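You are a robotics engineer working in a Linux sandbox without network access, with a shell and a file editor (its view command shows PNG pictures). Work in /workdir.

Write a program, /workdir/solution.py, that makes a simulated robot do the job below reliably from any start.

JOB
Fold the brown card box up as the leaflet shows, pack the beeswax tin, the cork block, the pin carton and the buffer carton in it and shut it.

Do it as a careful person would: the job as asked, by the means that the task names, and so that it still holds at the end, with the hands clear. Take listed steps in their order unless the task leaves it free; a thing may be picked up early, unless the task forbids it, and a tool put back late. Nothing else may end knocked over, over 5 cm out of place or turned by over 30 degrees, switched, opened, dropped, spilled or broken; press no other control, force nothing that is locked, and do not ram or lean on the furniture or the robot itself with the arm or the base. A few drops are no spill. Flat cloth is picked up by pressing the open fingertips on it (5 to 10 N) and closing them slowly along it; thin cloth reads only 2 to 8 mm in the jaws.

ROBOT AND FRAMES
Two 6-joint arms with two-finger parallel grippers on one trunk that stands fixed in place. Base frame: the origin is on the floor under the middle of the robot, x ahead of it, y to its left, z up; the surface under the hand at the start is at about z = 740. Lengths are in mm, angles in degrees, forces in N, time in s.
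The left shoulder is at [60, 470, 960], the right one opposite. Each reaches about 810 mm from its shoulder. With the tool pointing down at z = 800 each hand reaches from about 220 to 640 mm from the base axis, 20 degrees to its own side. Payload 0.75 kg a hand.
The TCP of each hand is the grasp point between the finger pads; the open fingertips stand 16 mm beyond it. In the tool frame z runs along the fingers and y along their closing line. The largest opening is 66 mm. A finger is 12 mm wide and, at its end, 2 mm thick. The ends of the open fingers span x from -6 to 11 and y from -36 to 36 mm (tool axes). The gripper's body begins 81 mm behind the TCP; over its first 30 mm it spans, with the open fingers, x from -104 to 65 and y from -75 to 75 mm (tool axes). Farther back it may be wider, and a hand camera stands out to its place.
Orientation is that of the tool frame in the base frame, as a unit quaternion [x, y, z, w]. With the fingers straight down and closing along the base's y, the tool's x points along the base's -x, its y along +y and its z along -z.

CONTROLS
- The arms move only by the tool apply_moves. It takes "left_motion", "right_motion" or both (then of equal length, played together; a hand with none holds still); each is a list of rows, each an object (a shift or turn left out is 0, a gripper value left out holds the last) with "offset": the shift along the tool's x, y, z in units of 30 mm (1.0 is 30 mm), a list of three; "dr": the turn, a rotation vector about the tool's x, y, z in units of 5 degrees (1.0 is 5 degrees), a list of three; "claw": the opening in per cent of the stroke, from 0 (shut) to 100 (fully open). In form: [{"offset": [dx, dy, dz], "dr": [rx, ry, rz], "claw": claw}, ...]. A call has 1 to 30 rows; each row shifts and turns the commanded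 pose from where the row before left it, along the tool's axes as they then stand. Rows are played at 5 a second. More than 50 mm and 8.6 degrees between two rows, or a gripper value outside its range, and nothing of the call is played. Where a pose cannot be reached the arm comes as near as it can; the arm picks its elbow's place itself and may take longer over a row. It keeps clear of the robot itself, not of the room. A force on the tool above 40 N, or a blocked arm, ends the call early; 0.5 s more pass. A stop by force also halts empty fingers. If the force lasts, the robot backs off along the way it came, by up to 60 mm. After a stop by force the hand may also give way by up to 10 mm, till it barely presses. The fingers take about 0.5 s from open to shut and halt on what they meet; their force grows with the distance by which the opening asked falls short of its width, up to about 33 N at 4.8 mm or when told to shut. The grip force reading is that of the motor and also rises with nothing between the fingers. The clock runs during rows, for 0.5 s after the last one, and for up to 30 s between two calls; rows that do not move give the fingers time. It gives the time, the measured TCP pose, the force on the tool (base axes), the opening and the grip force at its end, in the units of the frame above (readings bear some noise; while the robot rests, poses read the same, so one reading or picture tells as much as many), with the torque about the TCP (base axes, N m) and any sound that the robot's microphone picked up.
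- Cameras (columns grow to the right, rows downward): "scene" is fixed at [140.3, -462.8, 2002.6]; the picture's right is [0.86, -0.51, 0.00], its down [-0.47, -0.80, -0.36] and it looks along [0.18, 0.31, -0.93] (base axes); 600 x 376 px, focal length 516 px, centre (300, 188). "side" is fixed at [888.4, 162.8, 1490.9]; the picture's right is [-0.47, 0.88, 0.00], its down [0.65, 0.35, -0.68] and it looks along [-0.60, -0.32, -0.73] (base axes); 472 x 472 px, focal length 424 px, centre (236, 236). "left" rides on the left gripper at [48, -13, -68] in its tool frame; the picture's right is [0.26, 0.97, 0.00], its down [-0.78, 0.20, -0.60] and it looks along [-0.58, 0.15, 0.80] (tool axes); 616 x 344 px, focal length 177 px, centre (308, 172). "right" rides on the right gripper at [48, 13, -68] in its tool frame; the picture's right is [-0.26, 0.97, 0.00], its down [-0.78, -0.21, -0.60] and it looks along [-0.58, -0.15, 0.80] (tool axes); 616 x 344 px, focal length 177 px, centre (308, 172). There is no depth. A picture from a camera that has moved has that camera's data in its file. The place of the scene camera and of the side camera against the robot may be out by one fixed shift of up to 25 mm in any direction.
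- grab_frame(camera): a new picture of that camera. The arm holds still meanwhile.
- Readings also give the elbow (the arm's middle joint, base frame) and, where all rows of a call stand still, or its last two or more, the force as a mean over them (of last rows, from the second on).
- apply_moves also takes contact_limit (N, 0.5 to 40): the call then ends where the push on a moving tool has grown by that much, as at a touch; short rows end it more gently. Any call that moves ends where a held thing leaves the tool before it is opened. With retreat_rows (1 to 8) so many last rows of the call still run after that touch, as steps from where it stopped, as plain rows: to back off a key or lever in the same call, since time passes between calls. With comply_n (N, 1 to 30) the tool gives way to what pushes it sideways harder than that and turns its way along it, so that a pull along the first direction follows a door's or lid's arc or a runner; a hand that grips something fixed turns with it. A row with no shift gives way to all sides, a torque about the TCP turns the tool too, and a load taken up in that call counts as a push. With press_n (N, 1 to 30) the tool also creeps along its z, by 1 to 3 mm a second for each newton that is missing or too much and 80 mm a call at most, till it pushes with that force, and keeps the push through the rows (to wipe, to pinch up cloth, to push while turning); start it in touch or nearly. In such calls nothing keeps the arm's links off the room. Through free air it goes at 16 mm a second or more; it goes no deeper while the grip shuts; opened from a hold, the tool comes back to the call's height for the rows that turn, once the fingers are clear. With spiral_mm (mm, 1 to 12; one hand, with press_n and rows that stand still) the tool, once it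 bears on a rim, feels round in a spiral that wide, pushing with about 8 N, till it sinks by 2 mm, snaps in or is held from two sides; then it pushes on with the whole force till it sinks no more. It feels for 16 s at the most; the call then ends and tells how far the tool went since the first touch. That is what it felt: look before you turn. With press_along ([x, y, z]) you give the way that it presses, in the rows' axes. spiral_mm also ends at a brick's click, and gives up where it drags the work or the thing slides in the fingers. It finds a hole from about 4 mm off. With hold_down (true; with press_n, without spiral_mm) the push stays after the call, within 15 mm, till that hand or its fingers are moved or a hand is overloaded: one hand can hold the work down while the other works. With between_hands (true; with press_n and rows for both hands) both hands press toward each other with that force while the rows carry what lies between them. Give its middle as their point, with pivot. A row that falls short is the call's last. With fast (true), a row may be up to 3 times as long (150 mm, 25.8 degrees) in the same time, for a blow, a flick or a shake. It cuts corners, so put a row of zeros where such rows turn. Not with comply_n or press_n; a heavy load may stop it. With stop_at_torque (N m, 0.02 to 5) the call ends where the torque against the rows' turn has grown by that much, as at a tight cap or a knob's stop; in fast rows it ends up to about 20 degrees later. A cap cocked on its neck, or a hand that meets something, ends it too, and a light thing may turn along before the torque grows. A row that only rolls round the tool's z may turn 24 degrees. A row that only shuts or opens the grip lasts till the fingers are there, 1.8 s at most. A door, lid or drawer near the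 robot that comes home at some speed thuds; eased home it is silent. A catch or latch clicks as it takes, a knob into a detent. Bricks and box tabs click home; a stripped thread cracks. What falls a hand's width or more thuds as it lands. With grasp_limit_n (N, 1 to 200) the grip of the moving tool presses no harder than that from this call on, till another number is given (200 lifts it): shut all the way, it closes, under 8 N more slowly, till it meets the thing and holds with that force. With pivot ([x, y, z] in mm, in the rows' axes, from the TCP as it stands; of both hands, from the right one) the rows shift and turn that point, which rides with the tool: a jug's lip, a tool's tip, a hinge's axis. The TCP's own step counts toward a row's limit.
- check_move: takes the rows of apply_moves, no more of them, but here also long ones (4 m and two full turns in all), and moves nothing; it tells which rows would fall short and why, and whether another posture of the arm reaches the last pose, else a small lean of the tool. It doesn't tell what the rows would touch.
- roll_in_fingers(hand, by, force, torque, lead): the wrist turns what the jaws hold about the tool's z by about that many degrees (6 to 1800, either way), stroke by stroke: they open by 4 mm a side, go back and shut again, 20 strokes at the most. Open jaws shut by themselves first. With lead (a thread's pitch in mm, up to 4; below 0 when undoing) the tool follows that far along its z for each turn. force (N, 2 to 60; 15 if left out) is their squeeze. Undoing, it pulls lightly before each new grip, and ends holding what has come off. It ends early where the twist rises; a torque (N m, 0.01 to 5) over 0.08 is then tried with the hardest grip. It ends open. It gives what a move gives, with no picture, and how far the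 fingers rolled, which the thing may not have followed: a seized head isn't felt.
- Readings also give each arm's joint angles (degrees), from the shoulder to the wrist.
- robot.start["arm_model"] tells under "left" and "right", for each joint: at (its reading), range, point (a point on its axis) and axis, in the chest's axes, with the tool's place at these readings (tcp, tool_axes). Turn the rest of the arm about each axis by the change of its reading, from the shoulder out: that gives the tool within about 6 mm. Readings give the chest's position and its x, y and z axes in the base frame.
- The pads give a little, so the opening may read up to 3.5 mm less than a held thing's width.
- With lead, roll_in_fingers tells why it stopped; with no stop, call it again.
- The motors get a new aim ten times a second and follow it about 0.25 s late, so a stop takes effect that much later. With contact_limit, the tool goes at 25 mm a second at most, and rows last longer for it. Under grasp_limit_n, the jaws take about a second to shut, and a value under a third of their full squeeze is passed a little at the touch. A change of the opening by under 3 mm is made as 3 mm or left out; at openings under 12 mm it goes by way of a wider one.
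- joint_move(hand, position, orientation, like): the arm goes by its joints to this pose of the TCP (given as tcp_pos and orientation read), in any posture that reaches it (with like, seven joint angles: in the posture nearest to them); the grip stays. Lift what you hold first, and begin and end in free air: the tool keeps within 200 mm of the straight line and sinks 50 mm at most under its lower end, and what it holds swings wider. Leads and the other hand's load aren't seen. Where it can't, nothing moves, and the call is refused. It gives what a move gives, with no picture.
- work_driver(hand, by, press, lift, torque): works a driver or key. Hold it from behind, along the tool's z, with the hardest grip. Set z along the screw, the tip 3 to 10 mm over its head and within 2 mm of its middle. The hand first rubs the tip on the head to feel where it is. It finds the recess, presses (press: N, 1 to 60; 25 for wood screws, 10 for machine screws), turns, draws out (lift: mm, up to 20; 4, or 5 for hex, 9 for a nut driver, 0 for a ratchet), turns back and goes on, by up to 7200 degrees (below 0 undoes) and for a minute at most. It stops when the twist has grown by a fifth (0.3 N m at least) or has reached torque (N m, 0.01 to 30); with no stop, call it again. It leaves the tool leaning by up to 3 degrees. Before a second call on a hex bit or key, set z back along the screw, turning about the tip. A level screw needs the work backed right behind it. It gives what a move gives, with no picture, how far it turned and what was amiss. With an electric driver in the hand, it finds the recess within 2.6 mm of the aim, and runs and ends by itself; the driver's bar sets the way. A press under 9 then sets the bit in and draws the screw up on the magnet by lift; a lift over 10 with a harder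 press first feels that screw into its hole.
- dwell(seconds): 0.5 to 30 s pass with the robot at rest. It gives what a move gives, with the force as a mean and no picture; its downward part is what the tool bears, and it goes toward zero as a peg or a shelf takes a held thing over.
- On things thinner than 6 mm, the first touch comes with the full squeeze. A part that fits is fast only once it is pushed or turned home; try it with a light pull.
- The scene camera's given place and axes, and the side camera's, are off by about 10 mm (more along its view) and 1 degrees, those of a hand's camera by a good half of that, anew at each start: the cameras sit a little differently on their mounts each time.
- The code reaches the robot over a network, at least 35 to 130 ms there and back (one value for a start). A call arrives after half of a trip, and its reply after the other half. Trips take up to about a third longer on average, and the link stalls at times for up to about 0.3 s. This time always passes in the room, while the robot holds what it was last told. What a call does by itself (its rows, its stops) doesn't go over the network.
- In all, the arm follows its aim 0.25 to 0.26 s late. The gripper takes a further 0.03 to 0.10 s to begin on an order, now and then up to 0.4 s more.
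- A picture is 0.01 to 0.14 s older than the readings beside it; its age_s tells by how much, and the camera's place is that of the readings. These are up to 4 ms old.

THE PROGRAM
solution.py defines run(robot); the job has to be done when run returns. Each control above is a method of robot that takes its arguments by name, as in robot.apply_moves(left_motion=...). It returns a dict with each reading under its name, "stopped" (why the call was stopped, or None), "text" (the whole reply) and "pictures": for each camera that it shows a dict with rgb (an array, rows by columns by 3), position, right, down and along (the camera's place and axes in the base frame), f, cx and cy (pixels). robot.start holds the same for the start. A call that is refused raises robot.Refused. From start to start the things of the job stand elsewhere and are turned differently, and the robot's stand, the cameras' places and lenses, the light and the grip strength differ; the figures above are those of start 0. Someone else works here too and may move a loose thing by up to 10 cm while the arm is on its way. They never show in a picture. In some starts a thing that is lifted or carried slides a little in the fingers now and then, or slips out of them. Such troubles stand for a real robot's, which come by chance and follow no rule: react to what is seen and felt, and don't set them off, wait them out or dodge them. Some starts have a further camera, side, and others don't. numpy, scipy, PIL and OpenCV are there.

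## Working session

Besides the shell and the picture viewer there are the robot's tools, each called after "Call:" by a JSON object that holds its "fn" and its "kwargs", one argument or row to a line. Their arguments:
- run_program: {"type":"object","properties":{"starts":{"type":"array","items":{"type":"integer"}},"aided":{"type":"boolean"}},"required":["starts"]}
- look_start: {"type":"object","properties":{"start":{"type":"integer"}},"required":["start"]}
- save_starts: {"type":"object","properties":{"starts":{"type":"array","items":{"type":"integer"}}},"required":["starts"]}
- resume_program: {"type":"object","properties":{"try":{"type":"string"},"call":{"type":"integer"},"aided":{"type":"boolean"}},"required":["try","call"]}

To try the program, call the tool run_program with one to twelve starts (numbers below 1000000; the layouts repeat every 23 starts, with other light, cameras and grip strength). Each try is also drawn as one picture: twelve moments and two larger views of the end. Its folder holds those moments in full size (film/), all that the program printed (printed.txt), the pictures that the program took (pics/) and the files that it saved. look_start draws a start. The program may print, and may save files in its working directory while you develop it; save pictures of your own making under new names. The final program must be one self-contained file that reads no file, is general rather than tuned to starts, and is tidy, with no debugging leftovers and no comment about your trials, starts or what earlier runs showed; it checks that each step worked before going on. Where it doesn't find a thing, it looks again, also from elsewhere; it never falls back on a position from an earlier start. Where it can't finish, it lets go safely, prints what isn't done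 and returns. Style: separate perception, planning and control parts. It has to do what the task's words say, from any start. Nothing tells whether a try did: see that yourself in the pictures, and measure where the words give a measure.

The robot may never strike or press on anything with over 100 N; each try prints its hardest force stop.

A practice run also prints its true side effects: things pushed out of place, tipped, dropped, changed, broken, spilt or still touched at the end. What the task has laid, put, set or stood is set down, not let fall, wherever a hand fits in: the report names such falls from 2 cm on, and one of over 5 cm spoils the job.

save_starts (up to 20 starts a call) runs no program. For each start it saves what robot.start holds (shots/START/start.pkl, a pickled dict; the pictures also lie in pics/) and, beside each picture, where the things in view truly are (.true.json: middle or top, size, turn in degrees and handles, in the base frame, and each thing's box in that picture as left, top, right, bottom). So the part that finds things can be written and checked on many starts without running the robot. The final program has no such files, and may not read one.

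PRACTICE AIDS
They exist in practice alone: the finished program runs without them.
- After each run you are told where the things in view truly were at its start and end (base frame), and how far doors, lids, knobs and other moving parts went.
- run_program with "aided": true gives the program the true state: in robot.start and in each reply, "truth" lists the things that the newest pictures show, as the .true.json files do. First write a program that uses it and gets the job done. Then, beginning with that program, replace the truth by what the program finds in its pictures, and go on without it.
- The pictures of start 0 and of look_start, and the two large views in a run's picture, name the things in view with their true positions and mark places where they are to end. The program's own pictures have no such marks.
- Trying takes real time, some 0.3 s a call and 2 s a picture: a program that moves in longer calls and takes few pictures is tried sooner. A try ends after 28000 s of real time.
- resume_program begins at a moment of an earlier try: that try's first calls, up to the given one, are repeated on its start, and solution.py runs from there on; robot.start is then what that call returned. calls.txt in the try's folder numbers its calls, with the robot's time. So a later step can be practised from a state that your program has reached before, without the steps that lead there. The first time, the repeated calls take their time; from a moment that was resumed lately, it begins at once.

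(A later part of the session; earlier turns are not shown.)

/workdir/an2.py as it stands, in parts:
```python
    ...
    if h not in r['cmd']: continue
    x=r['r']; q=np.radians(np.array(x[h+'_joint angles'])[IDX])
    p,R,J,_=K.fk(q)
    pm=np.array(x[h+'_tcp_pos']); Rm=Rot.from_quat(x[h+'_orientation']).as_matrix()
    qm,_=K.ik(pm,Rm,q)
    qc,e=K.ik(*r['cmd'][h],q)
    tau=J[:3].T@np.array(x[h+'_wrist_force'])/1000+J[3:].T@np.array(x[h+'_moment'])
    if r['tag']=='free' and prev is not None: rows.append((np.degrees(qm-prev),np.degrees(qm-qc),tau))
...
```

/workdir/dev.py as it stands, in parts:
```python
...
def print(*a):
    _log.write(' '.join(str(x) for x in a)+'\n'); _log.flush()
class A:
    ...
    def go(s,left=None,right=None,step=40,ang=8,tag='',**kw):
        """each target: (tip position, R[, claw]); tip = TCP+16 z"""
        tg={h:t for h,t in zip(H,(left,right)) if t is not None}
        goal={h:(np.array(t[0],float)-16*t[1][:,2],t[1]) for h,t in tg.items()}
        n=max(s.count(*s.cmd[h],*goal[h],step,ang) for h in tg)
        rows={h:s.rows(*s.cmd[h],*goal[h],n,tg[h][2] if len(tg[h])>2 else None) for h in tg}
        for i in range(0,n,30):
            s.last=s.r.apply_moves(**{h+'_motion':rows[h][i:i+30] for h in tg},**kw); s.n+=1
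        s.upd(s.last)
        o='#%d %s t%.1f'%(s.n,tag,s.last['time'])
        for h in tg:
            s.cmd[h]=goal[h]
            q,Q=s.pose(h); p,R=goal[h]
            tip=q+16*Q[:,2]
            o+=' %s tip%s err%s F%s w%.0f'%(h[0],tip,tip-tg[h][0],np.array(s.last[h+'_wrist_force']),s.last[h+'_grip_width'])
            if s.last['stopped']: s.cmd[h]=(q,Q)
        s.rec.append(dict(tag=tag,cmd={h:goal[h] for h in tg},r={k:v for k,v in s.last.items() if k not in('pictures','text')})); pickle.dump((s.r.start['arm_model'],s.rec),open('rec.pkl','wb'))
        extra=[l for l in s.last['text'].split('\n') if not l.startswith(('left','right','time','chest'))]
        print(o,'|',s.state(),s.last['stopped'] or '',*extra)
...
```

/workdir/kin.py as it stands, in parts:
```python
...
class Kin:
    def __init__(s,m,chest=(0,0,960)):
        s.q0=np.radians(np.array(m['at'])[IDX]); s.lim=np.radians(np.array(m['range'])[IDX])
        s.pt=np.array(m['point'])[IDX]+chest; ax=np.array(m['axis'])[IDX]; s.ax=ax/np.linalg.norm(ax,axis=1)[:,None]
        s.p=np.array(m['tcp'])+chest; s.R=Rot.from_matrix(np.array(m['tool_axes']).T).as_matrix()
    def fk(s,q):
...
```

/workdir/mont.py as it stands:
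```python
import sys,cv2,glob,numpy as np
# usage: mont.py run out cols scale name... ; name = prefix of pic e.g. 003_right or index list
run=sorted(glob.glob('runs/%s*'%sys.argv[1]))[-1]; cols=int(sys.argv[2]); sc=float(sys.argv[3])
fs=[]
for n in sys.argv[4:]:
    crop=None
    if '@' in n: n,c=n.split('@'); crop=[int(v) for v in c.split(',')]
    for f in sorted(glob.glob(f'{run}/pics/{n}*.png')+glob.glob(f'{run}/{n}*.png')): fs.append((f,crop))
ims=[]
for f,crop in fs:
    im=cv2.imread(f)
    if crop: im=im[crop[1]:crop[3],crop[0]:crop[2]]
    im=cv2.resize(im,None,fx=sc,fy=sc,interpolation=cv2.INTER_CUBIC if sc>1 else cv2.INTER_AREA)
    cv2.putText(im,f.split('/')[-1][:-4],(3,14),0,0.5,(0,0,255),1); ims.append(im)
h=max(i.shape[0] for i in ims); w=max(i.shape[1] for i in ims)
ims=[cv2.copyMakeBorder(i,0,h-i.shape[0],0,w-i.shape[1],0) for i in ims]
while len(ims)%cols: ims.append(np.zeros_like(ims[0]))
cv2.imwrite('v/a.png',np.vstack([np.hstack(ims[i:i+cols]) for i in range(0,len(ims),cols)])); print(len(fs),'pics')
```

```bash
cd /workdir && ls v runs/003_start0 runs/003_start0/pics | head -80; cat rect.py
```

```text
runs/003_start0:
calls.txt
film
film.png
pics
printed.txt
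solution.py

runs/003_start0/pics:
000_left.json
000_left.png
000_right.json
000_right.png
000_scene.json
000_scene.png
000_side.json
000_side.png
005_right.json
005_right.png
008_right.json
008_right.png
010_right.json
010_right.png
012_right.json
012_right.png
014_right.json
014_right.png
017_right.json
017_right.png
018_side.json
018_side.png
019_scene.json
019_scene.png

v:
a.png
b.png
m0.png
m1.png
m2.png
import pickle,json,cv2,numpy as np
def proj(c,P):
    d=P-np.array(c['position']); z=d@np.array(c['along'])
    return np.stack([c['cx']+c['f']*(d@np.array(c['right']))/z,c['cy']+c['f']*(d@np.array(c['down']))/z],-1)
def rectify(c,x0,x1,y0,y1,res,z=743,pose=None):
    X,Y=np.meshgrid(np.arange(x1,x0,-res),np.arange(y1,y0,-res),indexing='ij')
    if pose is not None:
        a=np.radians(pose[2]); X,Y=pose[0]+X*np.cos(a)-Y*np.sin(a),pose[1]+X*np.sin(a)+Y*np.cos(a)
    uv=proj(c,np.stack([X,Y,np.full(X.shape,z)],-1)).astype(np.float32)-0.5
    return cv2.remap(c['rgb'],uv[...,0],uv[...,1],cv2.INTER_CUBIC)
if __name__=='__main__':
    ims=[]
    for s in range(23):
        d=pickle.load(open(f'shots/{s}/start.pkl','rb'))
        im=rectify(d['pictures']['scene'],50,850,-520,440,2.5)[...,::-1].copy()
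        for x in range(100,850,100): cv2.line(im,(0,int((850-x)/2.5)),(400,int((850-x)/2.5)),(255,0,0),1)
        cv2.line(im,(176,0),(176,400),(255,0,0),1)
        cv2.putText(im,str(s),(5,25),0,1,(0,0,255),2); ims.append(im)
    ims.append(ims[0]*0)
    cv2.imwrite('v/a.png',np.vstack([np.hstack(ims[i*5:i*5+5]) for i in range(4)]))
```

```bash
cd /workdir && python3 mont.py 003 2 1.5 010_right 012_right 014_right 017_right
```

```text
4 pics
```

View /workdir/v/a.png

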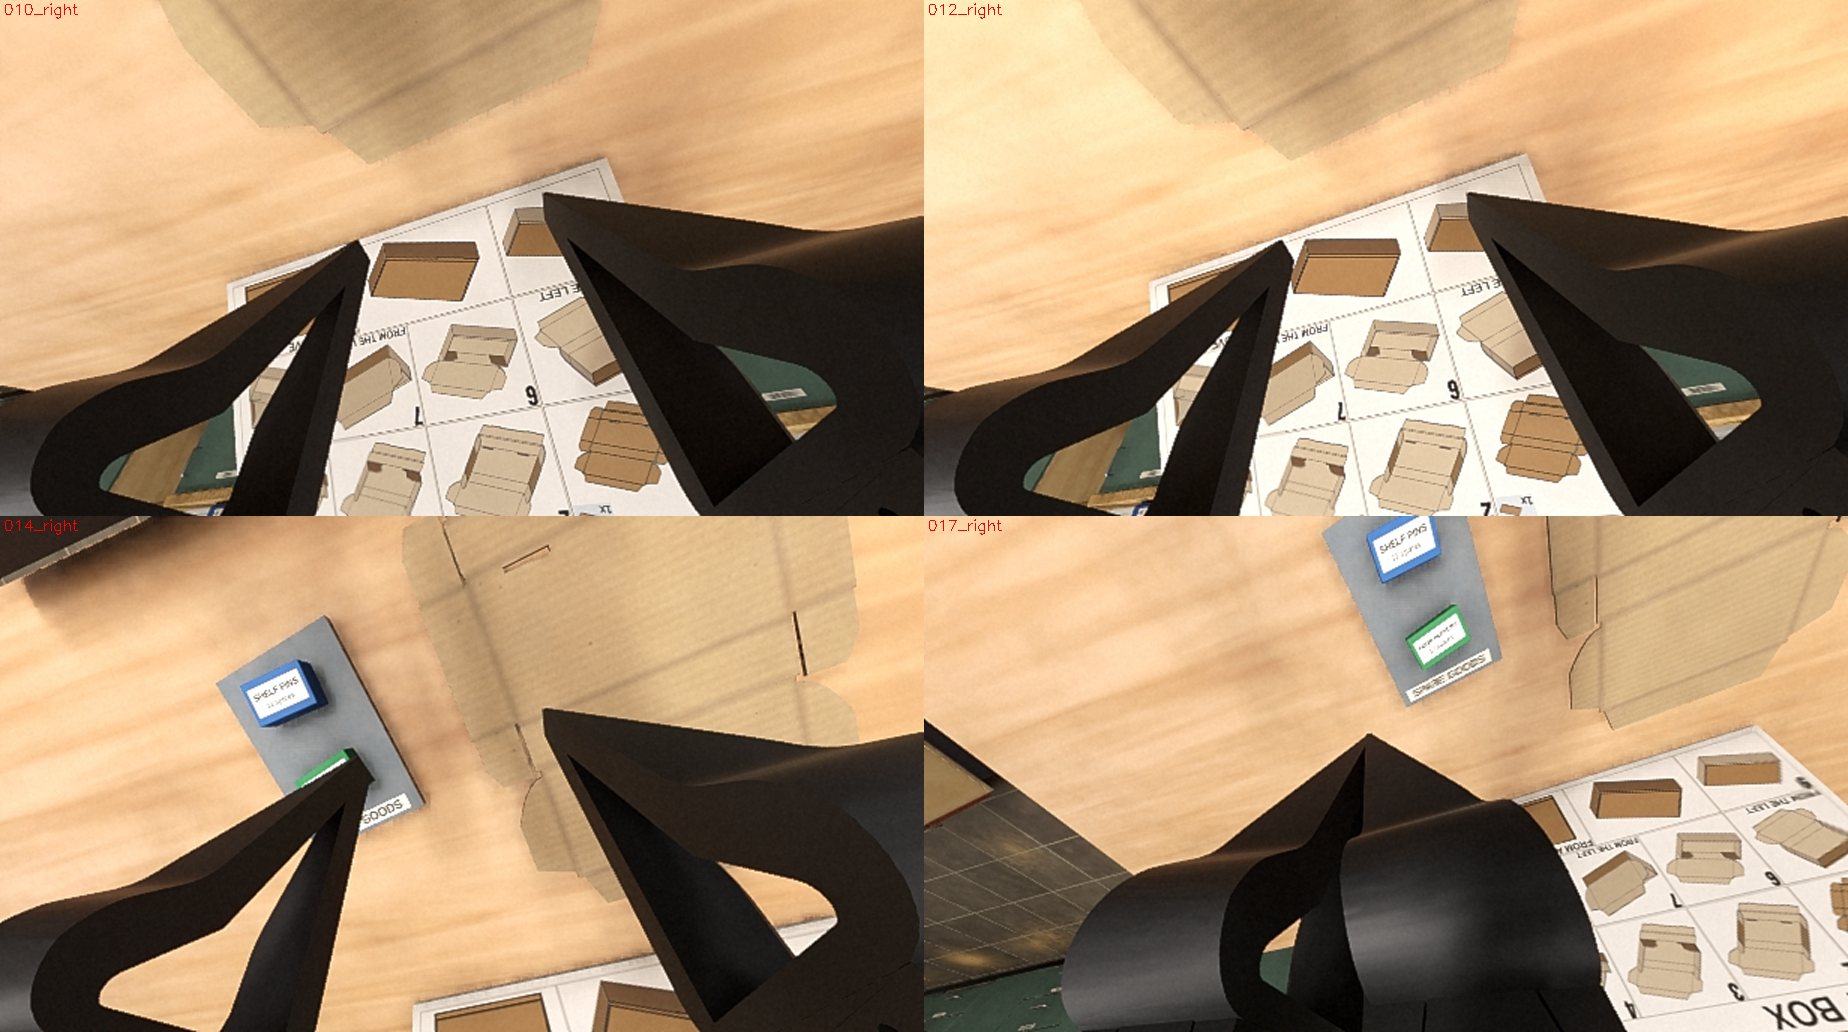

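```bash
mkdir -p /workdir/src && cd /workdir/src && cat > p0_base.py <<'EOF'
from dataclasses import dataclass, field, replace

import cv2
import numpy as np
from scipy.spatial.transform import Rotation

HANDS = ("left", "right")
SIGN = {"left": 1, "right": -1}
OTHER = {"left": "right", "right": "left"}
EX, EY, EZ = np.eye(3)


class Failed(Exception):
    """A step could not be done."""


def vec(*values):
    return np.array(values, float)


def unit(v):
    v = np.asarray(v, float)
    return v / np.linalg.norm(v)


def spin(rotvec):
    """Rotation matrix of a rotation vector (radians)."""
    return cv2.Rodrigues(np.asarray(rotvec, float))[0]


def rotvec_of(matrix):
    return Rotation.from_matrix(matrix).as_rotvec()


def turn(axis, degrees):
    return spin(np.radians(degrees) * unit(axis))


def sind(degrees):
    return np.sin(np.radians(degrees))


def cosd(degrees):
    return np.cos(np.radians(degrees))


def wrap(degrees, period=360.0):
    return (degrees + period / 2) % period - period / 2
EOF
cat > p3_control.py <<'EOF'
from p0_base import *

# ----------------------------------------------------------------------------
# Control
# ----------------------------------------------------------------------------

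TIP = 16.0          # fingertips beyond the TCP
STROKE = 66.0       # largest opening
JOINTS = [0, 1, 3, 4, 5, 6]
STIFFNESS = vec(66, 300, 250, 50, 50, 20)                   # N m / rad
FRICTION = np.radians([0.08, 0.66, 0.36, 0.17, 0.22, 0.10])  # lag of a moving joint
SAG = np.radians([0.0, 1.0, 0.35, -0.2, 0.08, 0.1])          # rest beyond the command


class Chain:
    """Kinematics of one arm, up to the middle between the fingertips."""

    def __init__(self, model, chest):
        self.rest = np.radians(np.array(model["at"])[JOINTS])
        self.limits = np.radians(np.array(model["range"])[JOINTS])
        self.points = np.array(model["point"])[JOINTS] + chest
        self.axes = np.array([unit(a) for a in np.array(model["axis"])[JOINTS]])
        self.tool = Rotation.from_matrix(np.array(model["tool_axes"]).T).as_matrix()
        self.tip = np.array(model["tcp"]) + chest + TIP * self.tool[:, 2]

    def forward(self, q):
        """Tip, tool axes and Jacobian at the joint angles q."""
        rot, shift = np.eye(3), np.zeros(3)
        points, axes = np.zeros((6, 3)), np.zeros((6, 3))
        for i in range(6):
            points[i], axes[i] = rot @ self.points[i] + shift, rot @ self.axes[i]
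            rot = rot @ spin(self.axes[i] * (q[i] - self.rest[i]))
            shift = points[i] - rot @ self.points[i]
        tip = rot @ self.tip + shift
        return tip, rot @ self.tool, np.vstack([np.cross(axes, tip - points).T, axes.T])

    def inverse(self, tip, rot, q):
        """Joint angles near q for a pose, and by how much they miss it."""
        weight = vec(1, 1, 1, 200, 200, 200)
        for _ in range(60):
            at, axes, jac = self.forward(q)
            miss = weight * np.r_[tip - at, rotvec_of(rot @ axes.T)]
            if np.linalg.norm(miss) < 0.02:
                break
            jac = jac * weight[:, None]
            step = np.linalg.solve(jac.T @ jac + 25 * np.eye(6), jac.T @ miss)
            q = np.clip(q + step / max(1, np.abs(step).max() / 0.3), *self.limits.T)
        return q, np.linalg.norm(miss)


@dataclass
class Goal:
    """Where the middle between the fingertips is to be, and how it is to push."""
    tip: np.ndarray
    rot: np.ndarray
    gap: float = 0.0
    force: np.ndarray = field(default_factory=lambda: np.zeros(3))

    def moved(self, shift):
        return replace(self, tip=self.tip + shift)

    def toward(self, other, part):
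        swing = rotvec_of(other.rot @ self.rot.T)
        return Goal(self.tip + part * (other.tip - self.tip), spin(part * swing) @ self.rot,
                    self.gap + part * (other.gap - self.gap),
                    self.force + part * (other.force - self.force))


class Arm:
    """One soft arm: turns goals into rows, allowing for sag, friction and give."""

    def __init__(self, hand, reading):
        self.hand = hand
        self.chain = Chain(reading["arm_model"][hand], np.array(reading["chest position"]))
        self.shift = np.zeros(3)    # true tip minus the tip as read
        self.twist = np.eye(3)      # true tool axes from those read
        self.sag = SAG.copy()
        self.slip = np.zeros(6)     # the way each joint last moved, -1 to 1
        self.q = self.chain.rest
        self.read(reading)
        self.restart()

    def read(self, reading):
        self.read_rot = Rotation.from_quat(reading[self.hand + "_orientation"]).as_matrix()
        self.read_tip = np.array(reading[self.hand + "_tcp_pos"]) + TIP * self.read_rot[:, 2]
        near = np.radians(np.array(reading[self.hand + "_joint angles"])[JOINTS])
        self.q = self.chain.inverse(self.read_tip, self.read_rot, near)[0]
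        self.gap = reading[self.hand + "_grip_width"]
        self.push = -np.array(reading[self.hand + "_wrist_force"])

    def restart(self):
        """Take the pose as read for the command, as the robot does after a stop."""
        self.command = self.q.copy()
        self.aim = self.q.copy()
        self.goal = Goal(self.tip, self.rot, self.gap)

    @property
    def tip(self):
        return self.read_tip + self.shift

    @property
    def rot(self):
        return self.twist @ self.read_rot

    def solve(self, goal, near=None):
        near = self.aim if near is None else near
        return self.chain.inverse(goal.tip - self.shift, self.twist.T @ goal.rot, near)

    def steps(self, goal, step, swing):
        angle = np.degrees(np.linalg.norm(rotvec_of(goal.rot @ self.goal.rot.T)))
        return int(np.ceil(max(np.linalg.norm(goal.tip - self.goal.tip) / step, angle / swing,
                               np.linalg.norm(goal.force - self.goal.force) / 6, 1e-3)))

    def command_for(self, goal):
        """Joint command that brings the arm on to a goal close to the last one."""
        q, miss = self.solve(goal)
        if miss > 3:
            raise Failed(f"the {self.hand} hand cannot reach {np.round(goal.tip)}")
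        self.slip = np.clip(self.slip + (q - self.aim) / np.radians(0.08), -1, 1)
        self.aim, self.goal = q, goal
        give = self.chain.forward(q)[2][:3].T @ goal.force / 1000 / STIFFNESS
        return q - self.sag + FRICTION * self.slip + give

    def row(self, start, end, gap):
        tip0, rot0, _ = self.chain.forward(start)
        tip1, rot1, _ = self.chain.forward(end)
        shift = rot0.T @ (tip1 - TIP * rot1[:, 2] - tip0 + TIP * rot0[:, 2])
        return {"offset": (shift / 30).tolist(),
                "dr": (np.degrees(rotvec_of(rot0.T @ rot1)) / 5).tolist(),
                "claw": float(np.clip(100 * gap / STROKE, 0, 100))}

    def learn_sag(self):
        """In free air, whatever is left of the miss is sag."""
        miss = self.q - self.aim
        self.sag += miss
        self.aim = self.q.copy()


class Rig:
    """Both arms."""

    def __init__(self, robot):
        self.robot = robot
        self.reading = robot.start
        self.arms = {hand: Arm(hand, robot.start) for hand in HANDS}

    def __getitem__(self, hand):
        return self.arms[hand]

    def take(self, reading):
        self.reading = reading
        for arm in self.arms.values():
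            arm.read(reading)

    def jump(self, hand, goal):
        """Go by the joints through free air; this also sets the command afresh."""
        arm = self[hand]
        q = arm.solve(goal, arm.chain.rest)[0]
        tip, rot, _ = arm.chain.forward(q)
        before = arm.q
        self.take(self.robot.joint_move(
            hand=hand, position=(tip - TIP * rot[:, 2]).tolist(),
            orientation=Rotation.from_matrix(rot).as_quat().tolist(),
            like=np.insert(np.degrees(q), 2, 0.0).tolist()))
        arm.restart()
        arm.command = arm.chain.inverse(tip, rot, arm.q)[0]
        arm.slip = np.sign(arm.q - before)
        arm.sag = SAG.copy()

    def move(self, paths, step=35.0, swing=6.5, rest=0, **options):
        """Play goals, or lists of them, by hand. Tells whether all was played."""
        paths = {h: p if isinstance(p, list) else [p] for h, p in paths.items()}
        rows = {hand: [] for hand in paths}
        for i in range(max(map(len, paths.values()))):
            ends = {hand: path[min(i, len(path) - 1)] for hand, path in paths.items()}
            starts = {hand: self[hand].goal for hand in paths}
            count = max(self[hand].steps(end, step, swing) for hand, end in ends.items())
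            for k in range(1, count + 1):
                self.add_rows(rows, {h: starts[h].toward(ends[h], k / count) for h in paths})
        for _ in range(rest):
            self.add_rows(rows, {hand: self[hand].goal for hand in paths})
        for i in range(0, len(next(iter(rows.values()))), 30):
            motions = {hand + "_motion": rows[hand][i:i + 30] for hand in rows}
            self.take(self.robot.apply_moves(**motions, **options))
            if self.reading["stopped"]:
                for hand in paths:
                    self[hand].restart()
                return False
        return True

    def add_rows(self, rows, goals):
        ends = {hand: self[hand].command_for(goal) for hand, goal in goals.items()}
        whole = [self[hand].row(self[hand].command, ends[hand], 0) for hand in goals]
        count = int(max(max(np.linalg.norm(r["offset"]) / 1.6, np.linalg.norm(r["dr"]) / 1.65)
                        for r in whole)) + 1
        for hand, end in ends.items():
            arm = self[hand]
            between = np.linspace(arm.command, end, count + 1)
            rows[hand] += [arm.row(a, b, goals[hand].gap) for a, b in zip(between, between[1:])]
            arm.command = end

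    def place(self, paths, within=1.0, tries=3, **options):
        """Move through free air and settle on the last goal."""
        done = self.move(paths, **options)
        for _ in range(tries):
            off = [h for h in paths if np.linalg.norm(self[h].tip - self[h].goal.tip) > within]
            if not done or not off:
                break
            for hand in off:
                self[hand].learn_sag()
            done = self.move({hand: self[hand].goal for hand in off})
        return done
EOF
cd /workdir && cat > dv.py <<'EOF'
"""development harness: logs every call"""
import sys,pickle,os
sys.path.insert(0,'/workdir/src')
from p0_base import *
import p3_control as C
from p3_control import Goal,Rig
np.set_printoptions(precision=1,suppress=True,linewidth=200)
SHORT={'left side':'LS','right side':'RS','left front ear':'LFE','right front ear':'RFE','left back ear':'LBE','right back ear':'RBE','front wall':'FW','wall top':'WT','inner wall':'IW','back wall':'BW','lid':'LID','lid flap':'FLAP','left lid wing':'LW','right lid wing':'RW'}
_log=open('log.txt','w')
def log(*a):
    _log.write(' '.join(str(x) for x in a)+'\n'); _log.flush()
def f(v,n=0): return '('+','.join('%.*f'%(n,x) for x in v)+')'
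class Spy:
    def __init__(s,robot,n0=0):
        s.r=robot; s.start=dict(robot.start); s.Refused=robot.Refused; s.n=n0; s.T={}; s.rig=None; s.tag=''; s.old={}; s.pics=[]; s.quiet=False
        if 'arm_model' not in s.start: s.start['arm_model']=pickle.load(open('/workdir/shots/0/start.pkl','rb'))['arm_model']
        s.upd(s.start)
    def upd(s,r):
        s.now={t['name']:t for t in r.get('truth',[])}; s.T.update(s.now)
    def ang(s,k):
        n=[a for a,b in SHORT.items() if b==k][0]; return s.T.get('brown card box '+n,{}).get('now',0.)
    def box(s):
        b=s.T['brown card box']; return vec(b['centre'][0],b['centre'][1],740.),b['yaw']+90
    def state(s,all=False):
        new={}
        b=s.T.get('brown card box')
        if b: new['box']='%g,%g,%g/y%g/t%g'%(*b['centre'],b['yaw']+90,b['tilt'])
        for k,v in SHORT.items():
            if 'brown card box '+k in s.T: new[v]='%.0f'%(s.T['brown card box '+k]['now']+1e-3)
        o=' '.join('%s=%s'%(k,v) for k,v in new.items() if (all or s.old.get(k,'0')!=v) and not (v=='-0' and s.old.get(k,'0')=='0'))
        s.old={k:('0' if v=='-0' else v) for k,v in new.items()}; return o
    def __getattr__(s,name):
        fn=getattr(s.r,name)
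        def call(**kw):
            r=fn(**kw); s.n+=1; s.upd(r); o='#%d %s'%(s.n,s.tag); s.tag=''
            if name=='grab_frame':
                o+=' pic '+kw['camera']
                if s.rig: s.pics.append(dict(n=s.n,cam=kw['camera'],pic=r['pictures'][kw['camera']],truth=dict(s.T),now=list(s.now),reading={k:v for k,v in s.rig.reading.items() if k not in('pictures','text','truth','arm_model')}))
            elif s.rig:
                for h in HANDS:
                    if h+'_motion' in kw or kw.get('hand')==h:
                        a=s.rig[h]; R=Rotation.from_quat(r[h+'_orientation']).as_matrix(); tip=np.array(r[h+'_tcp_pos'])+16*R[:,2]+a.shift
                        c,y=s.box() if 'brown card box' in s.T else (np.zeros(3),0); B=turn(EZ,-y)
                        o+=' %s%s e%s P%s w%.0f'%(h[0].upper(),f(B@(tip-c)),f(B@(tip-a.goal.tip),1),f(-B@np.array(r[h+'_wrist_force'])),r[h+'_grip_width'])
                extra=[l for l in r['text'].split('\n') if l and not l.startswith(('left','right','time','chest'))]
                o+=' '+' '.join(extra)[:200]
            st=s.state()
            if not s.quiet or r['stopped']: log(o,'|',st,r['stopped'] or '')
            return r
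        return call
    def save(s): pickle.dump(s.pics,open('pics.pkl','wb'))
EOF
python3 - <<'EOF'
import pickle
s=pickle.load(open('/workdir/shots/0/start.pkl','rb'))
print([k for k in s]); print(s['chest position'],s['chest axes']); print({k:v for k,v in s['pictures']['left'].items() if k!='rgb'})
for i in range(0,23,3):
    s=pickle.load(open(f'/workdir/shots/{i}/start.pkl','rb')); print(s['chest position'],s['chest axes'],s['left_tcp_pos'],s['right_tcp_pos'],s['arm_model']['left']['at'],s['pictures']['left']['f'],s['pictures']['left']['rgb'].shape)
EOF
```

```text
['stopped', 'text', 'time', 'left_tcp_pos', 'left_orientation', 'left_wrist_force', 'left_moment', 'left_grip_width', 'left_grasp_force', 'left_joint angles', 'left_elbow', 'right_tcp_pos', 'right_orientation', 'right_wrist_force', 'right_moment', 'right_grip_width', 'right_grasp_force', 'right_joint angles', 'right_elbow', 'chest position', 'chest axes', 'pictures', 'arm_model']
[-0.2, 0.1, 960.1] [[1.0, -0.0004, 0.0], [0.0004, 1.0, 0.0], [0.0, 0.0, 1.0]]
{'position': array([ 235.5,   45.9, 1118.4]), 'right': array([-0.2513,  0.9677,  0.018 ]), 'down': array([0.782 , 0.192 , 0.5929]), 'along': array([ 0.5704,  0.163 , -0.8051]), 'f': 177.4, 'cx': 308.0, 'cy': 172.0, 'age_s': 0.039}
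[-0.2, 0.1, 960.1] [[1.0, -0.0004, 0.0], [0.0004, 1.0, 0.0], [0.0, 0.0, 1.0]] [282.0, 59.4, 1049.6] [398.4, -281.2, 967.8] [61.57, 23.09, 0.0, 59.91, 0.06, 98.06, 61.22] 177.4 (344, 616, 3)
[-0.1, 0.1, 960.0] [[1.0, -0.0004, 0.0], [0.0004, 1.0, 0.0], [0.0, 0.0, 1.0]] [279.6, 71.1, 1047.0] [437.1, -346.6, 974.1] [61.11, 20.22, 0.0, 64.83, 0.18, 95.92, 60.8] 177.4 (344, 616, 3)
[-0.2, 0.0, 959.8] [[1.0, 0.0, 0.0], [0.0, 1.0, 0.0], [0.0, 0.0, 1.0]] [350.2, 35.9, 967.0] [318.1, -314.1, 1073.6] [56.25, 36.29, 0.0, 53.7, 0.0, 90.97, 55.92] 177.4 (344, 616, 3)
[0.0, -0.0, 960.0] [[1.0, -0.0004, 0.0], [0.0004, 1.0, 0.0], [0.0, 0.0, 1.0]] [345.5, 68.4, 1028.4] [354.7, -220.9, 1057.6] [54.61, 29.23, 0.0, 53.98, -0.06, 97.83, 54.32] 177.4 (344, 616, 3)
[0.0, 0.0, 960.2] [[1.0, -0.0004, 0.0], [0.0004, 1.0, 0.0], [0.0, 0.0, 1.0]] [275.6, 86.8, 1056.1] [371.2, -188.8, 981.0] [60.65, 16.8, 0.0, 68.26, 0.0, 95.82, 60.37] 177.4 (344, 616, 3)
[0.1, -0.0, 960.0] [[1.0, -0.0004, 0.0], [0.0004, 1.0, 0.0], [0.0, 0.0, 1.0]] [347.6, 56.8, 1031.0] [449.2, -392.0, 998.0] [55.11, 32.34, 0.0, 48.28, 0.11, 100.42, 54.75] 177.4 (344, 616, 3)
[-0.3, 0.1, 960.0] [[1.0, -0.0004, 0.0], [0.0004, 1.0, 0.0], [0.0, 0.0, 1.0]] [341.5, 87.8, 1021.8] [353.6, -222.5, 1046.3] [53.57, 24.38, 0.0, 63.18, 0.1, 93.4, 53.25] 177.4 (344, 616, 3)
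[-0.0, 0.0, 960.0] [[1.0, -0.0004, 0.0], [0.0004, 1.0, 0.0], [0.0, 0.0, 1.0]] [346.0, 68.4, 1018.2] [393.1, -290.6, 1018.7] [54.59, 29.0, 0.0, 56.34, -0.06, 95.69, 54.22] 177.4 (344, 616, 3)
```

```bash
cd /workdir && cat > ex.py <<'EOF'
from dv import *
def tool(lx,ly,close):
    """fingers leaning by lx, ly degrees toward +X, +Y; close = direction of the tool's y"""
    z=unit([np.tan(np.radians(lx)),np.tan(np.radians(ly)),-1]); y=unit(np.array(close,float)-z*(z@close))
    return np.column_stack([np.cross(y,z),y,z])
class X:
    def __init__(s,robot,n0=0):
        s.spy=Spy(robot,n0); s.rig=Rig(s.spy); s.spy.rig=s.rig; s.loc()
    def loc(s):
        s.c,y=s.spy.box(); s.B=turn(EZ,y)
    def g(s,p,R,gap=0,F=(0,0,0),finger=0):
        """finger: direction (box frame) that picks the finger whose tip is at p"""
        p=np.array(p,float)
        if not np.isscalar(finger): p=p-np.sign(R[:,1]@finger)*gap/2*R[:,1]
        return Goal(s.c+s.B@p,s.B@R,gap,s.B@np.array(F,float))
    def mv(s,tag='',**kw):
        s.spy.tag=tag; return s.rig.move({h:kw.pop(h) for h in HANDS if h in kw},**kw)
    def pl(s,tag='',**kw):
        s.spy.tag=tag; return s.rig.place({h:kw.pop(h) for h in HANDS if h in kw},**kw)
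    def pic(s,*cams):
        for c in cams: s.spy.grab_frame(camera=c)
        s.spy.save()
    def sync(s):
        for h in HANDS:
            a=s.rig[h]; s.rig.jump(h,Goal(a.tip+[0,0,5],a.rot,a.gap))
        s.spy.grab_frame(camera='scene'); s.loc(); log(s.spy.state(True))
    def hold(s,h,p,R,F=20):
        p=vec(p[0],p[1],3)
        s.pl('hold',**{h:s.g(p+[0,0,12],R)})
        s.mv('press',step=6,**{h:[s.g(p,R),s.g(p,R,F=(0,0,-F))]})
    def lift(s,h,z=70):
        a=s.rig[h]; g=replace(a.goal,force=np.zeros(3))
        s.mv('lift',**{h:[g,g.moved(vec(0,0,740+z-g.tip[2]))]})
    def side(s,h,peak=160):
        sg=SIGN[h]; o=OTHER[h]
        Rh=tool(0,20*sg,EY); R=tool(0,-20*sg,EY); out=sg*EY
        s.mv('ready',**{o:s.g((0,-sg*35,80),Rh),h:s.g((0,sg*158,80),R,66,finger=out)})
        s.hold(o,(0,-sg*35),Rh)
        s.pl('over',**{h:s.g((0,sg*158,10),R,66,finger=out)})
        s.mv('down',step=5,**{h:s.g((0,sg*158,0),R,66,(0,0,-3),out)})
        s.mv('push',step=4,**{h:[s.g((0,sg*149.7,0),R,66,(0,0,-2),out),s.g((0,sg*149.7,0),R,66,(0,-sg*9,-1),out)]})
        def at(th):
            r=np.interp(th,[0,35,80,200],[43.2,43.2,33,33]); N=np.interp(th,[0,30,60,200],[9,9,0,0])
            T=0.0033*min(th,7.5+0.425*th)/r*1000
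            e=vec(0,sg*cosd(th),sind(th)); n=vec(0,-sg*sind(th),cosd(th))
            Rr=tool(0,-sg*np.interp(th,[60,120],[20,33]),EY)
            return s.g(vec(0,sg*106.5,1.5)+r*e-np.interp(th,[0,60],[1,1.5])*n,Rr,66,T*n-N*e,out)
        for a,b in((0,20),(20,50),(50,90),(90,130),(130,145),(145,peak)):
            s.mv('arc%d'%b,step=5,**{h:[at(t) for t in np.linspace(a,b,int((b-a)/6)+2)[1:]]})
        a=s.rig[h]
        s.mv('back',step=10,**{h:[replace(at(t),force=np.zeros(3)) for t in(140,120,100,80,60)]})
        s.mv('up',**{h:a.goal.moved(s.B@vec(0,sg*10,60))})
        s.lift(o)
EOF
cat > solution.py <<'EOF'
import sys; sys.path.insert(0,'/workdir')
from ex import *
def run(robot):
    x=X(robot); x.sync()
    x.side('left'); x.pic('scene','left','right'); x.loc()
    x.side('right'); x.pic('scene','left','right','side'); x.loc()
EOF
```

```text
(no output)
```

Call:
{"fn": "run_program", "kwargs": {
  "starts": [18],
  "aided": true
}}

```text
start 18: the program ran to its end; ended at 59 s after 52 calls; force stops 0; side effects: none; picture: runs/010_start18/film.png
truly, at the start (base frame, mm): brown card box middle [319.0, -54.0, 741.0], turned -85.0 degrees; beeswax tin middle [325.0, 183.0, 758.0], turned 134.0 degrees; brown card box inside top [321.0, -54.0, 743.0], turned -85.0 degrees; cork block middle [385.0, 240.0, 758.0], turned 142.0 degrees; pin carton middle [312.0, -390.0, 758.0], turned 54.0 degrees; buffer carton middle [384.0, -433.0, 758.0], turned 65.0 degrees; brown card box left side middle [308.0, 74.0, 741.0], turned to 0.0 degrees (shut 90.0, open 0.0); brown card box left back ear middle [391.0, 80.0, 741.0], turned to 0.0 degrees (shut 90.0, open 0.0); brown card box left front ear middle [223.0, 67.0, 741.0],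 turned to -0.0 degrees (shut 90.0, open 0.0); finish goods board middle [360.0, 216.0, 744.0], turned 134.0 degrees; brown card box right side middle [330.0, -182.0, 741.0], turned to 0.0 degrees (shut 90.0, open 0.0); brown card box left lid wing middle [473.0, 77.0, 741.0], turned to 0.0 degrees (shut 90.0, open 0.0); brown card box back wall middle [402.0, -47.0, 741.0], turned to -0.0 degrees (shut 90.0, open 0.0); brown card box right back ear middle [412.0, -174.0, 741.0], turned to 0.0 degrees (shut 90.0, open 0.0); brown card box right front ear middle [245.0, -188.0, 741.0], turned to -0.0 degrees (shut 90.0, open 0.0); brown card box front wall middle [236.0, -61.0, 741.0], turned to -0.0 degrees (shut 90.0, open 0.0)
truly, at the end (base frame, mm): brown card box middle [320.0, -53.0, 741.0], turned -86.0 degrees; beeswax tin middle [325.0, 183.0, 758.0], turned 134.0 degrees; brown card box inside top [321.0, -53.0, 743.0], turned -86.0 degrees; cork block middle [385.0, 240.0, 758.0], turned 142.0 degrees; pin carton middle [312.0, -390.0, 758.0], turned 54.0 degrees; buffer carton middle [384.0, -433.0, 758.0], turned 65.0 degrees; brown card box right side middle [330.0, -181.0, 742.0], turned to 0.0 degrees (shut 90.0, open 0.0); brown card box back wall middle [403.0, -46.0, 742.0], turned to 0.0 degrees (shut 90.0, open 0.0); brown card box left side middle [310.0, 75.0, 742.0], turned to 0.1 degrees (shut 90.0, open 0.0); brown card box front wall middle [237.0, -59.0, 742.0], turned to 0.0 degrees (shut 90.0, open 0.0); brown card box wall top middle [212.0, -61.0, 742.0], turned to -0.0 degrees (shut 90.0, open 0.0); brown card box right back ear middle [412.0, -174.0, 742.0], turned to 0.1 degrees (shut 90.0, open 0.0); brown card box right front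 ear middle [245.0, -187.0, 742.0], turned to 0.0 degrees (shut 90.0, open 0.0); brown card box left back ear middle [392.0, 81.0, 742.0], turned to 0.1 degrees (shut 90.0, open 0.0); brown card box left front ear middle [225.0, 68.0, 742.0], turned to 0.0 degrees (shut 90.0, open 0.0); brown card box inner wall middle [187.0, -63.0, 742.0], turned to -0.0 degrees (shut 90.0, open 0.0)
truly, parts that move: brown card box left side turns from 90 (shut) to 0 (open) degrees: 0 at the start, 0 to 13.3 on the way, 0.1 at the end; brown card box left back ear turns from 90 (shut) to 0 (open) degrees: 0 at the start, 0 to 0.1 on the way, 0.1 at the end; brown card box left front ear turns from 90 (shut) to 0 (open) degrees: -0 at the start, -0 to -0 on the way, 0 at the end; brown card box right side turns from 90 (shut) to 0 (open) degrees: 0 at the start, 0 to 0.1 on the way, 0 at the end; brown card box left lid wing turns from 90 (shut) to 0 (open) degrees: 0 at the start, 0 to 0 on the way, 0 at the end; brown card box back wall turns from 90 (shut) to 0 (open) degrees: -0 at the start, -0 to 0.1 on the way, 0 at the end; brown card box right back ear turns from 90 (shut) to 0 (open) degrees: 0 at the start, 0 to 0.1 on the way, 0.1 at the end; brown card box right front ear turns from 90 (shut) to 0 (open) degrees: -0 at the start, -0 to -0 on the way, 0 at the end
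```

```bash
cd /workdir && ./L
```

```text
#1  L(34,141,264) e(-0.9,1.5,-1.8) P(3,-4,2) w66  | box=319,-54,741/y5/t0 
#2  R(18,-172,290) e(-1.6,-1.3,-0.6) P(3,2,1) w66  |  
#3  pic scene |  
box=319,-54,741/y5/t0 LS=0 RS=0 LFE=0 RFE=0 LBE=0 RBE=0 FW=0 BW=0 LW=0
#4 ready L(1,128,93) e(0.8,0.7,1.4) P(-1,-0,-0) w66 R(-1,-35,79) e(-0.7,-0.1,-1.1) P(-0,-0,-2) w0  |  
#5 hold R(-1,-35,15) e(-1.1,-0.1,0.4) P(-1,-1,-2) w0  |  
#6  R(0,-33,15) e(0.2,1.5,-0.1) P(1,2,-1) w0  |  
#7  R(1,-36,14) e(0.6,-1.0,-0.7) P(-2,-3,3) w0  |  
#8  R(0,-37,14) e(0.2,-1.8,-0.8) P(-3,-2,2) w0  |  
#9 press R(-1,-37,1) e(-1.3,-1.7,-1.8) P(0,-0,-18) w0  |  
#10 over L(0,128,24) e(0.1,0.5,2.6) P(-0,2,-2) w66  |  
#11  L(-0,126,20) e(-0.4,-0.7,-0.9) P(2,-3,-1) w66  |  
#12  L(1,128,20) e(0.6,0.6,-1.1) P(-0,1,2) w66  |  
#13  L(1,127,21) e(0.7,0.2,-0.5) P(-2,3,2) w66  |  
#14 down L(-1,129,9) e(-1.1,1.7,-2.0) P(1,-2,-6) w66  |  
#15 push L(0,119,10) e(0.1,0.4,-1.2) P(4,-17,-5) w66  |  
#16 arc20 L(0,119,19) e(1.2,1.3,-7.0) P(-1,-11,5) w66  | box=320,-55,741/y5/t0 LS=13 
#17 arc50 L(-7,97,43) e(-6.1,-6.5,0.7) P(3,-3,-1) w66  | LS=0 
#18 arc90 L(-5,72,54) e(-3.9,-7.9,4.7) P(-1,-0,-2) w66  |  
#19 arc130 L(-7,57,43) e(-6.1,-2.9,-2.6) P(2,-3,-2) w66  |  
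#20 arc145 L(-7,52,35) e(-6.5,-1.3,-4.7) P(2,-3,-1) w66  |  
#21 arc160 L(-8,51,24) e(-6.7,1.8,-8.6) P(1,-2,-2) w66  |  
#22 back L(-1,96,43) e(0.4,-0.5,-1.6) P(-0,1,3) w66  |  
#23 up L(-2,106,102) e(-1.5,-0.5,-2.5) P(0,1,2) w66  |  
#24 lift R(-2,-34,70) e(-0.6,-0.4,0.1) P(0,0,3) w0  |  
#25  pic scene |  
#26  pic left |  
#27  pic right |  
#28 ready L(-1,35,79) e(-1.4,-0.3,-1.1) P(2,-4,-0) w0 R(2,-124,93) e(2.4,3.2,1.7) P(-3,-3,1) w66  |  
#29 hold L(-0,34,15) e(-0.4,-1.3,0.3) P(0,1,-1) w0  |  
#30  L(-2,36,14) e(-1.7,0.9,-1.5) P(1,-1,-1) w0  |  
#31  L(-1,35,14) e(-0.7,-0.0,-1.2) P(-1,2,2) w0  |  
#32  L(-1,36,14) e(-0.5,0.5,-0.9) P(-1,1,1) w0  |  
#33 press L(1,36,-2) e(0.3,2.5,-4.6) P(-2,6,-15) w0  | box=319,-54,741/y5/t0 
#34 over R(5,-126,22) e(1.5,2.1,0.7) P(-1,-1,-1) w66  | box=319,-54,741/y4/t0 
#35  R(2,-128,19) e(-1.1,-0.1,-2.0) P(-1,-1,1) w66  |  
#36  R(3,-129,23) e(-0.1,-1.2,1.4) P(-1,-0,3) w66  |  
#37  R(4,-129,23) e(0.5,0.1,1.3) P(2,2,-2) w66  | box=319,-53,741/y4/t0 
#38 down R(5,-129,11) e(1.5,0.3,0.1) P(0,1,-1) w66  |  
#39 push R(3,-120,11) e(-0.2,0.9,0.1) P(2,8,0) w66  |  
#40 arc20 R(-6,-105,30) e(-8.4,14.1,3.1) P(0,-1,2) w66  | box=319,-52,741/y4/t0 
#41 arc50 R(-1,-101,44) e(-3.5,3.8,1.9) P(-1,1,3) w66  |  
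#42 arc90 R(-2,-74,53) e(-4.3,7.1,3.6) P(-1,0,-0) w66  |  
#43 arc130 R(-4,-57,45) e(-6.2,5.3,-0.7) P(2,1,-1) w66  |  
#44 arc145 R(-4,-53,37) e(-6.0,2.4,-2.5) P(2,3,-2) w66  |  
#45 arc160 R(-4,-52,28) e(-5.2,-1.1,-4.2) P(3,2,-2) w66  |  
#46 back R(4,-101,46) e(2.0,-2.7,1.4) P(0,0,3) w66  |  
#47 up R(2,-111,105) e(-0.5,-1.9,0.2) P(1,-1,3) w66  |  
#48 lift L(1,34,68) e(1.7,0.9,-1.7) P(-0,0,2) w0  | box=320,-53,741/y4/t0 
#49  pic scene |  
#50  pic left |  
#51  pic right |  
#52  pic side |  
```

```bash
cd /workdir && cat runs/007_start18/solution.py; cut -c1-200 runs/007_start18/log.txt | head -50
```

```text
import sys; sys.path.insert(0,'/workdir')
from dev import *
def run(robot):
    a=A(robot)
    c,B=a.box()
    P=lambda x,y,z: c+B@np.array([x,y,z],float)
    T=lambda t: B@rotx(t)@D     # positive: fingers point to +y
    RL=T(-40)
    a.go(left=(P(0,40,80),RL,0),right=(P(0,-165,80),T(12),100))
    a.pic('scene')
    a.go(left=(P(0,40,15),RL,0))
    a.go(left=(P(-3,47,-20),RL,0),step=5)
    for t in (6,20,35):
        c,B=a.box()
        R=T(t)
        F=lambda y,z:(P(0,y,z)+33*R[:,1],R,100)
        a.go(right=F(-168,40),tag='tilt %d'%t)
        a.go(right=F(-168,12))
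        a.go(right=F(-168,-6),step=4)
        a.go(right=F(-152,-3),step=3)
        a.go(right=F(-140,-3),step=3)
        a.pic('right')
        for y,z in ((-140,8),(-139,14),(-137,22),(-132,30),(-122,40)):
            a.go(right=F(y,z),step=4)
        a.pic('right')
        a.go(right=F(-168,40),step=10)
#1  t1.8 l tip[317.8 -13.1 828.9] err[2.3 1.  8.9] F[0.3 0.1 1.2] w0 r tip[ 335.  -215.1  824.9] err[1.6 3.3 4.9] F[-0.4  0.   1.7] w66 | box 319,-54,741 y5 t0  
#2 pic scene box 319,-54,741 y5 t0 
#3  t3.1 l tip[317.2 -13.7 760.6] err[1.7 0.5 5.6] F[-0.9  2.4  1.8] w0 | box 319,-54,741 y5 t0  
#4  t5.2 l tip[319.3 -18.9 745.4] err[  7.4 -11.4  25.4] F[-2.9  8.  21. ] w0 | box 321,-58,741 y5 t0  
#5 tilt 6 t6.2 r tip[ 331.2 -192.8  783.7] err[-1.5 -0.1  0.2] F[-2.7 -1.9  1.7] w66 | box 321,-58,741 y5 t0  
#6  t7.0 r tip[ 335.1 -191.1  759.3] err[2.3 1.6 3.8] F[-0.1 -0.5  2.1] w66 | box 321,-58,741 y5 t0  
#7  t8.6 r tip[ 335.4 -191.1  743. ] err[2.6 1.6 5.5] F[-1.2 -1.7  7.2] w66 | box 321,-58,741 y5 t0  
#8  t10.4 r tip[ 337.5 -188.1  742.5] err[  6.1 -11.4   2. ] F[-4.  -9.8  7.6] w66 | box 321,-58,741 y5 t0  
#9  t12.0 r tip[ 334.  -172.6  742.4] err[ 3.6 -7.8  1.9] F[-5.6 -9.7  8.2] w66 | box 321,-58,741 y5 t0  
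#10 pic right box 321,-58,741 y5 t0 
#11  t13.3 r tip[ 332.4 -172.7  743.1] err[ 2.1 -7.9 -8.4] F[ 0.7 -1.9 -3.2] w66 | box 321,-58,741 y5 t0 RS=1.1 
#12  t14.3 r tip[ 328.4 -168.3  748.3] err[-1.8 -4.5 -9.2] F[-0.1  0.5 -2.7] w66 | box 321,-58,741 y5 t0 RS=1.3 
#13  t15.5 r tip[ 328.5 -166.9  756.2] err[-1.6 -5.1 -9.3] F[-0.2  0.7 -2.2] w66 | box 321,-58,741 y5 t0 RS=1.3 
#14  t16.6 r tip[ 328.6 -161.2  764.7] err[-1.1 -4.4 -8.8] F[-0.2 -0.2 -3.2] w66 | box 321,-58,741 y5 t0 RS=1.3 
#15  t18.0 r tip[ 327.1 -151.7  774.3] err[-1.7 -4.8 -9.2] F[ 1.1 -0.3 -1.9] w66 | box 321,-58,741 y5 t0 RS=1.3 
#16 pic right box 321,-58,741 y5 t0 RS=1.3
#17  t19.7 r tip[ 331.9 -193.3  778.8] err[-0.8 -0.7 -4.7] F[ 2.6  2.9 -1.7] w66 | box 321,-58,741 y5 t0 RS=1.3 
#18 tilt 20 t20.7 r tip[ 332.4 -194.7  786.7] err[-0.6 -0.2 -4.6] F[ 3.   2.  -2.2] w66 | box 321,-58,741 y5 t0 RS=1.3 
#19  t21.5 r tip[ 335.2 -192.2  768.2] err[2.2 2.3 4.9] F[1.  0.  1.9] w66 | box 321,-58,741 y5 t0 RS=1.3 
#20  t23.1 r tip[ 334.8 -192.4  751. ] err[1.9 2.  5.7] F[-3.8 -4.  10.8] w66 | box 321,-58,741 y5 t0 RS=1.3 
#21  t24.9 r tip[ 336.7 -191.4  750.7] err[  5.2 -12.9   2.5] F[ -9.4 -15.9  17. ] w66 | box 321,-58,741 y5 t0 RS=1.3 
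#22  t26.5 r tip[ 339.7 -181.2  750.8] err[  9.2 -14.6   2.6] F[ -4.6 -13.3  13.5] w66 | box 321,-58,741 y5 t0 RS=1.2 
#23 pic right box 321,-58,741 y5 t0 RS=1.2
#24  t27.8 r tip[ 336.5 -177.6  751.2] err[  6.  -11.1  -8.1] F[ 1.8 -2.3 -4.1] w66 | box 321,-58,741 y5 t0 RS=2.6 
#25  t28.7 r tip[ 335.9 -177.1  756.7] err[  5.5 -11.5  -8.6] F[ 3.1 -3.  -5.6] w66 | box 321,-58,741 y5 t0 RS=9.8 
#26  t29.9 r tip[ 335.2 -175.4  763.2] err[  5.  -11.9 -10.1] F[ 2.2 -4.4 -5.9] w66 | box 321,-58,741 y5 t0 RS=18.6 
#27  t31.1 r tip[ 335.  -172.3  770.6] err[  5.2 -13.7 -10.7] F[ 2.9 -5.1 -5.5] w66 | box 321,-58,741 y5 t0 RS=29.1 
#28  t32.5 r tip[ 334.  -161.5  782.3] err[  5.  -12.9  -9. ] F[ 1.1 -5.  -1.7] w66 | box 321,-58,741 y5 t0 RS=50.9 
#29 pic right box 321,-58,741 y5 t0 RS=51
#30  t34.2 r tip[ 332.9 -192.1  787.3] err[-0.   2.3 -3.9] F[ 2.5  2.7 -1.9] w66 | box 321,-58,741 y5 t0 RS=21.6 
#31 tilt 35 t35.2 r tip[ 334.9 -196.9  796.7] err[ 1.6  1.5 -2.2] F[ 2.6  1.8 -1.4] w66 | box 321,-59,741 y5 t0 RS=21.6 
#32  t36.0 r tip[ 335.5 -195.5  774.8] err[2.2 2.9 3.9] F[ 0.2 -0.4  2.5] w66 | box 321,-59,741 y5 t0 RS=21.6 
#33  t37.6 r tip[ 335.1 -195.9  757.2] err[1.8 2.5 4.3] F[-2.2 -3.2  5.6] w66 | box 321,-59,741 y5 t0 RS=21.6 
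#34  t39.4 r tip[ 337.6 -194.6  756.9] err[  5.7 -12.1   1. ] F[ -7.  -15.1  14.7] w66 | box 321,-59,741 y5 t0 RS=21.6 
#35  t41.0 r tip[ 331.  -172.4  758.4] err[ 0.1 -1.9  2.5] F[-1.8 -2.7  2.2] w66 | box 321,-59,741 y5 t0 RS=21.7 
#36 pic right box 321,-59,741 y5 t0 RS=21.7
#37  t42.2 r tip[ 328.3 -172.7  760.6] err[-2.6 -2.2 -6.3] F[ 0.2  0.2 -3.4] w66 | box 321,-59,741 y5 t0 RS=23.4 
#38  t43.2 r tip[ 328.6 -172.9  765.9] err[-2.2 -3.4 -7.1] F[ 0.7 -0.4 -4.7] w66 | box 321,-59,741 y5 t0 RS=28.5 
#39  t44.4 r tip[ 328.2 -171.7  772.4] err[-2.4 -4.1 -8.6] F[ 1.2  0.  -5.3] w66 | box 321,-59,741 y5 t0 RS=36.2 
#40  t45.6 r tip[ 328.1 -167.9  779.3] err[-2.1 -5.3 -9.7] F[ 1.2 -0.2 -5.4] w66 | box 321,-59,741 y5 t0 RS=46.2 
#41  t47.0 r tip[ 327.5 -161.1  786.3] err[ -1.8  -8.5 -12.6] F[-0.5 -1.6 -7.6] w66 | box 321,-59,741 y5 t0 RS=59.7 
#42 pic right box 321,-59,741 y5 t0 RS=60.2
#43  t48.7 r tip[ 333.4 -194.9  796.7] err[ 0.1  3.5 -2.3] F[ 2.3  2.4 -1.9] w66 | box 321,-59,741 y5 t0 RS=27.4 
```

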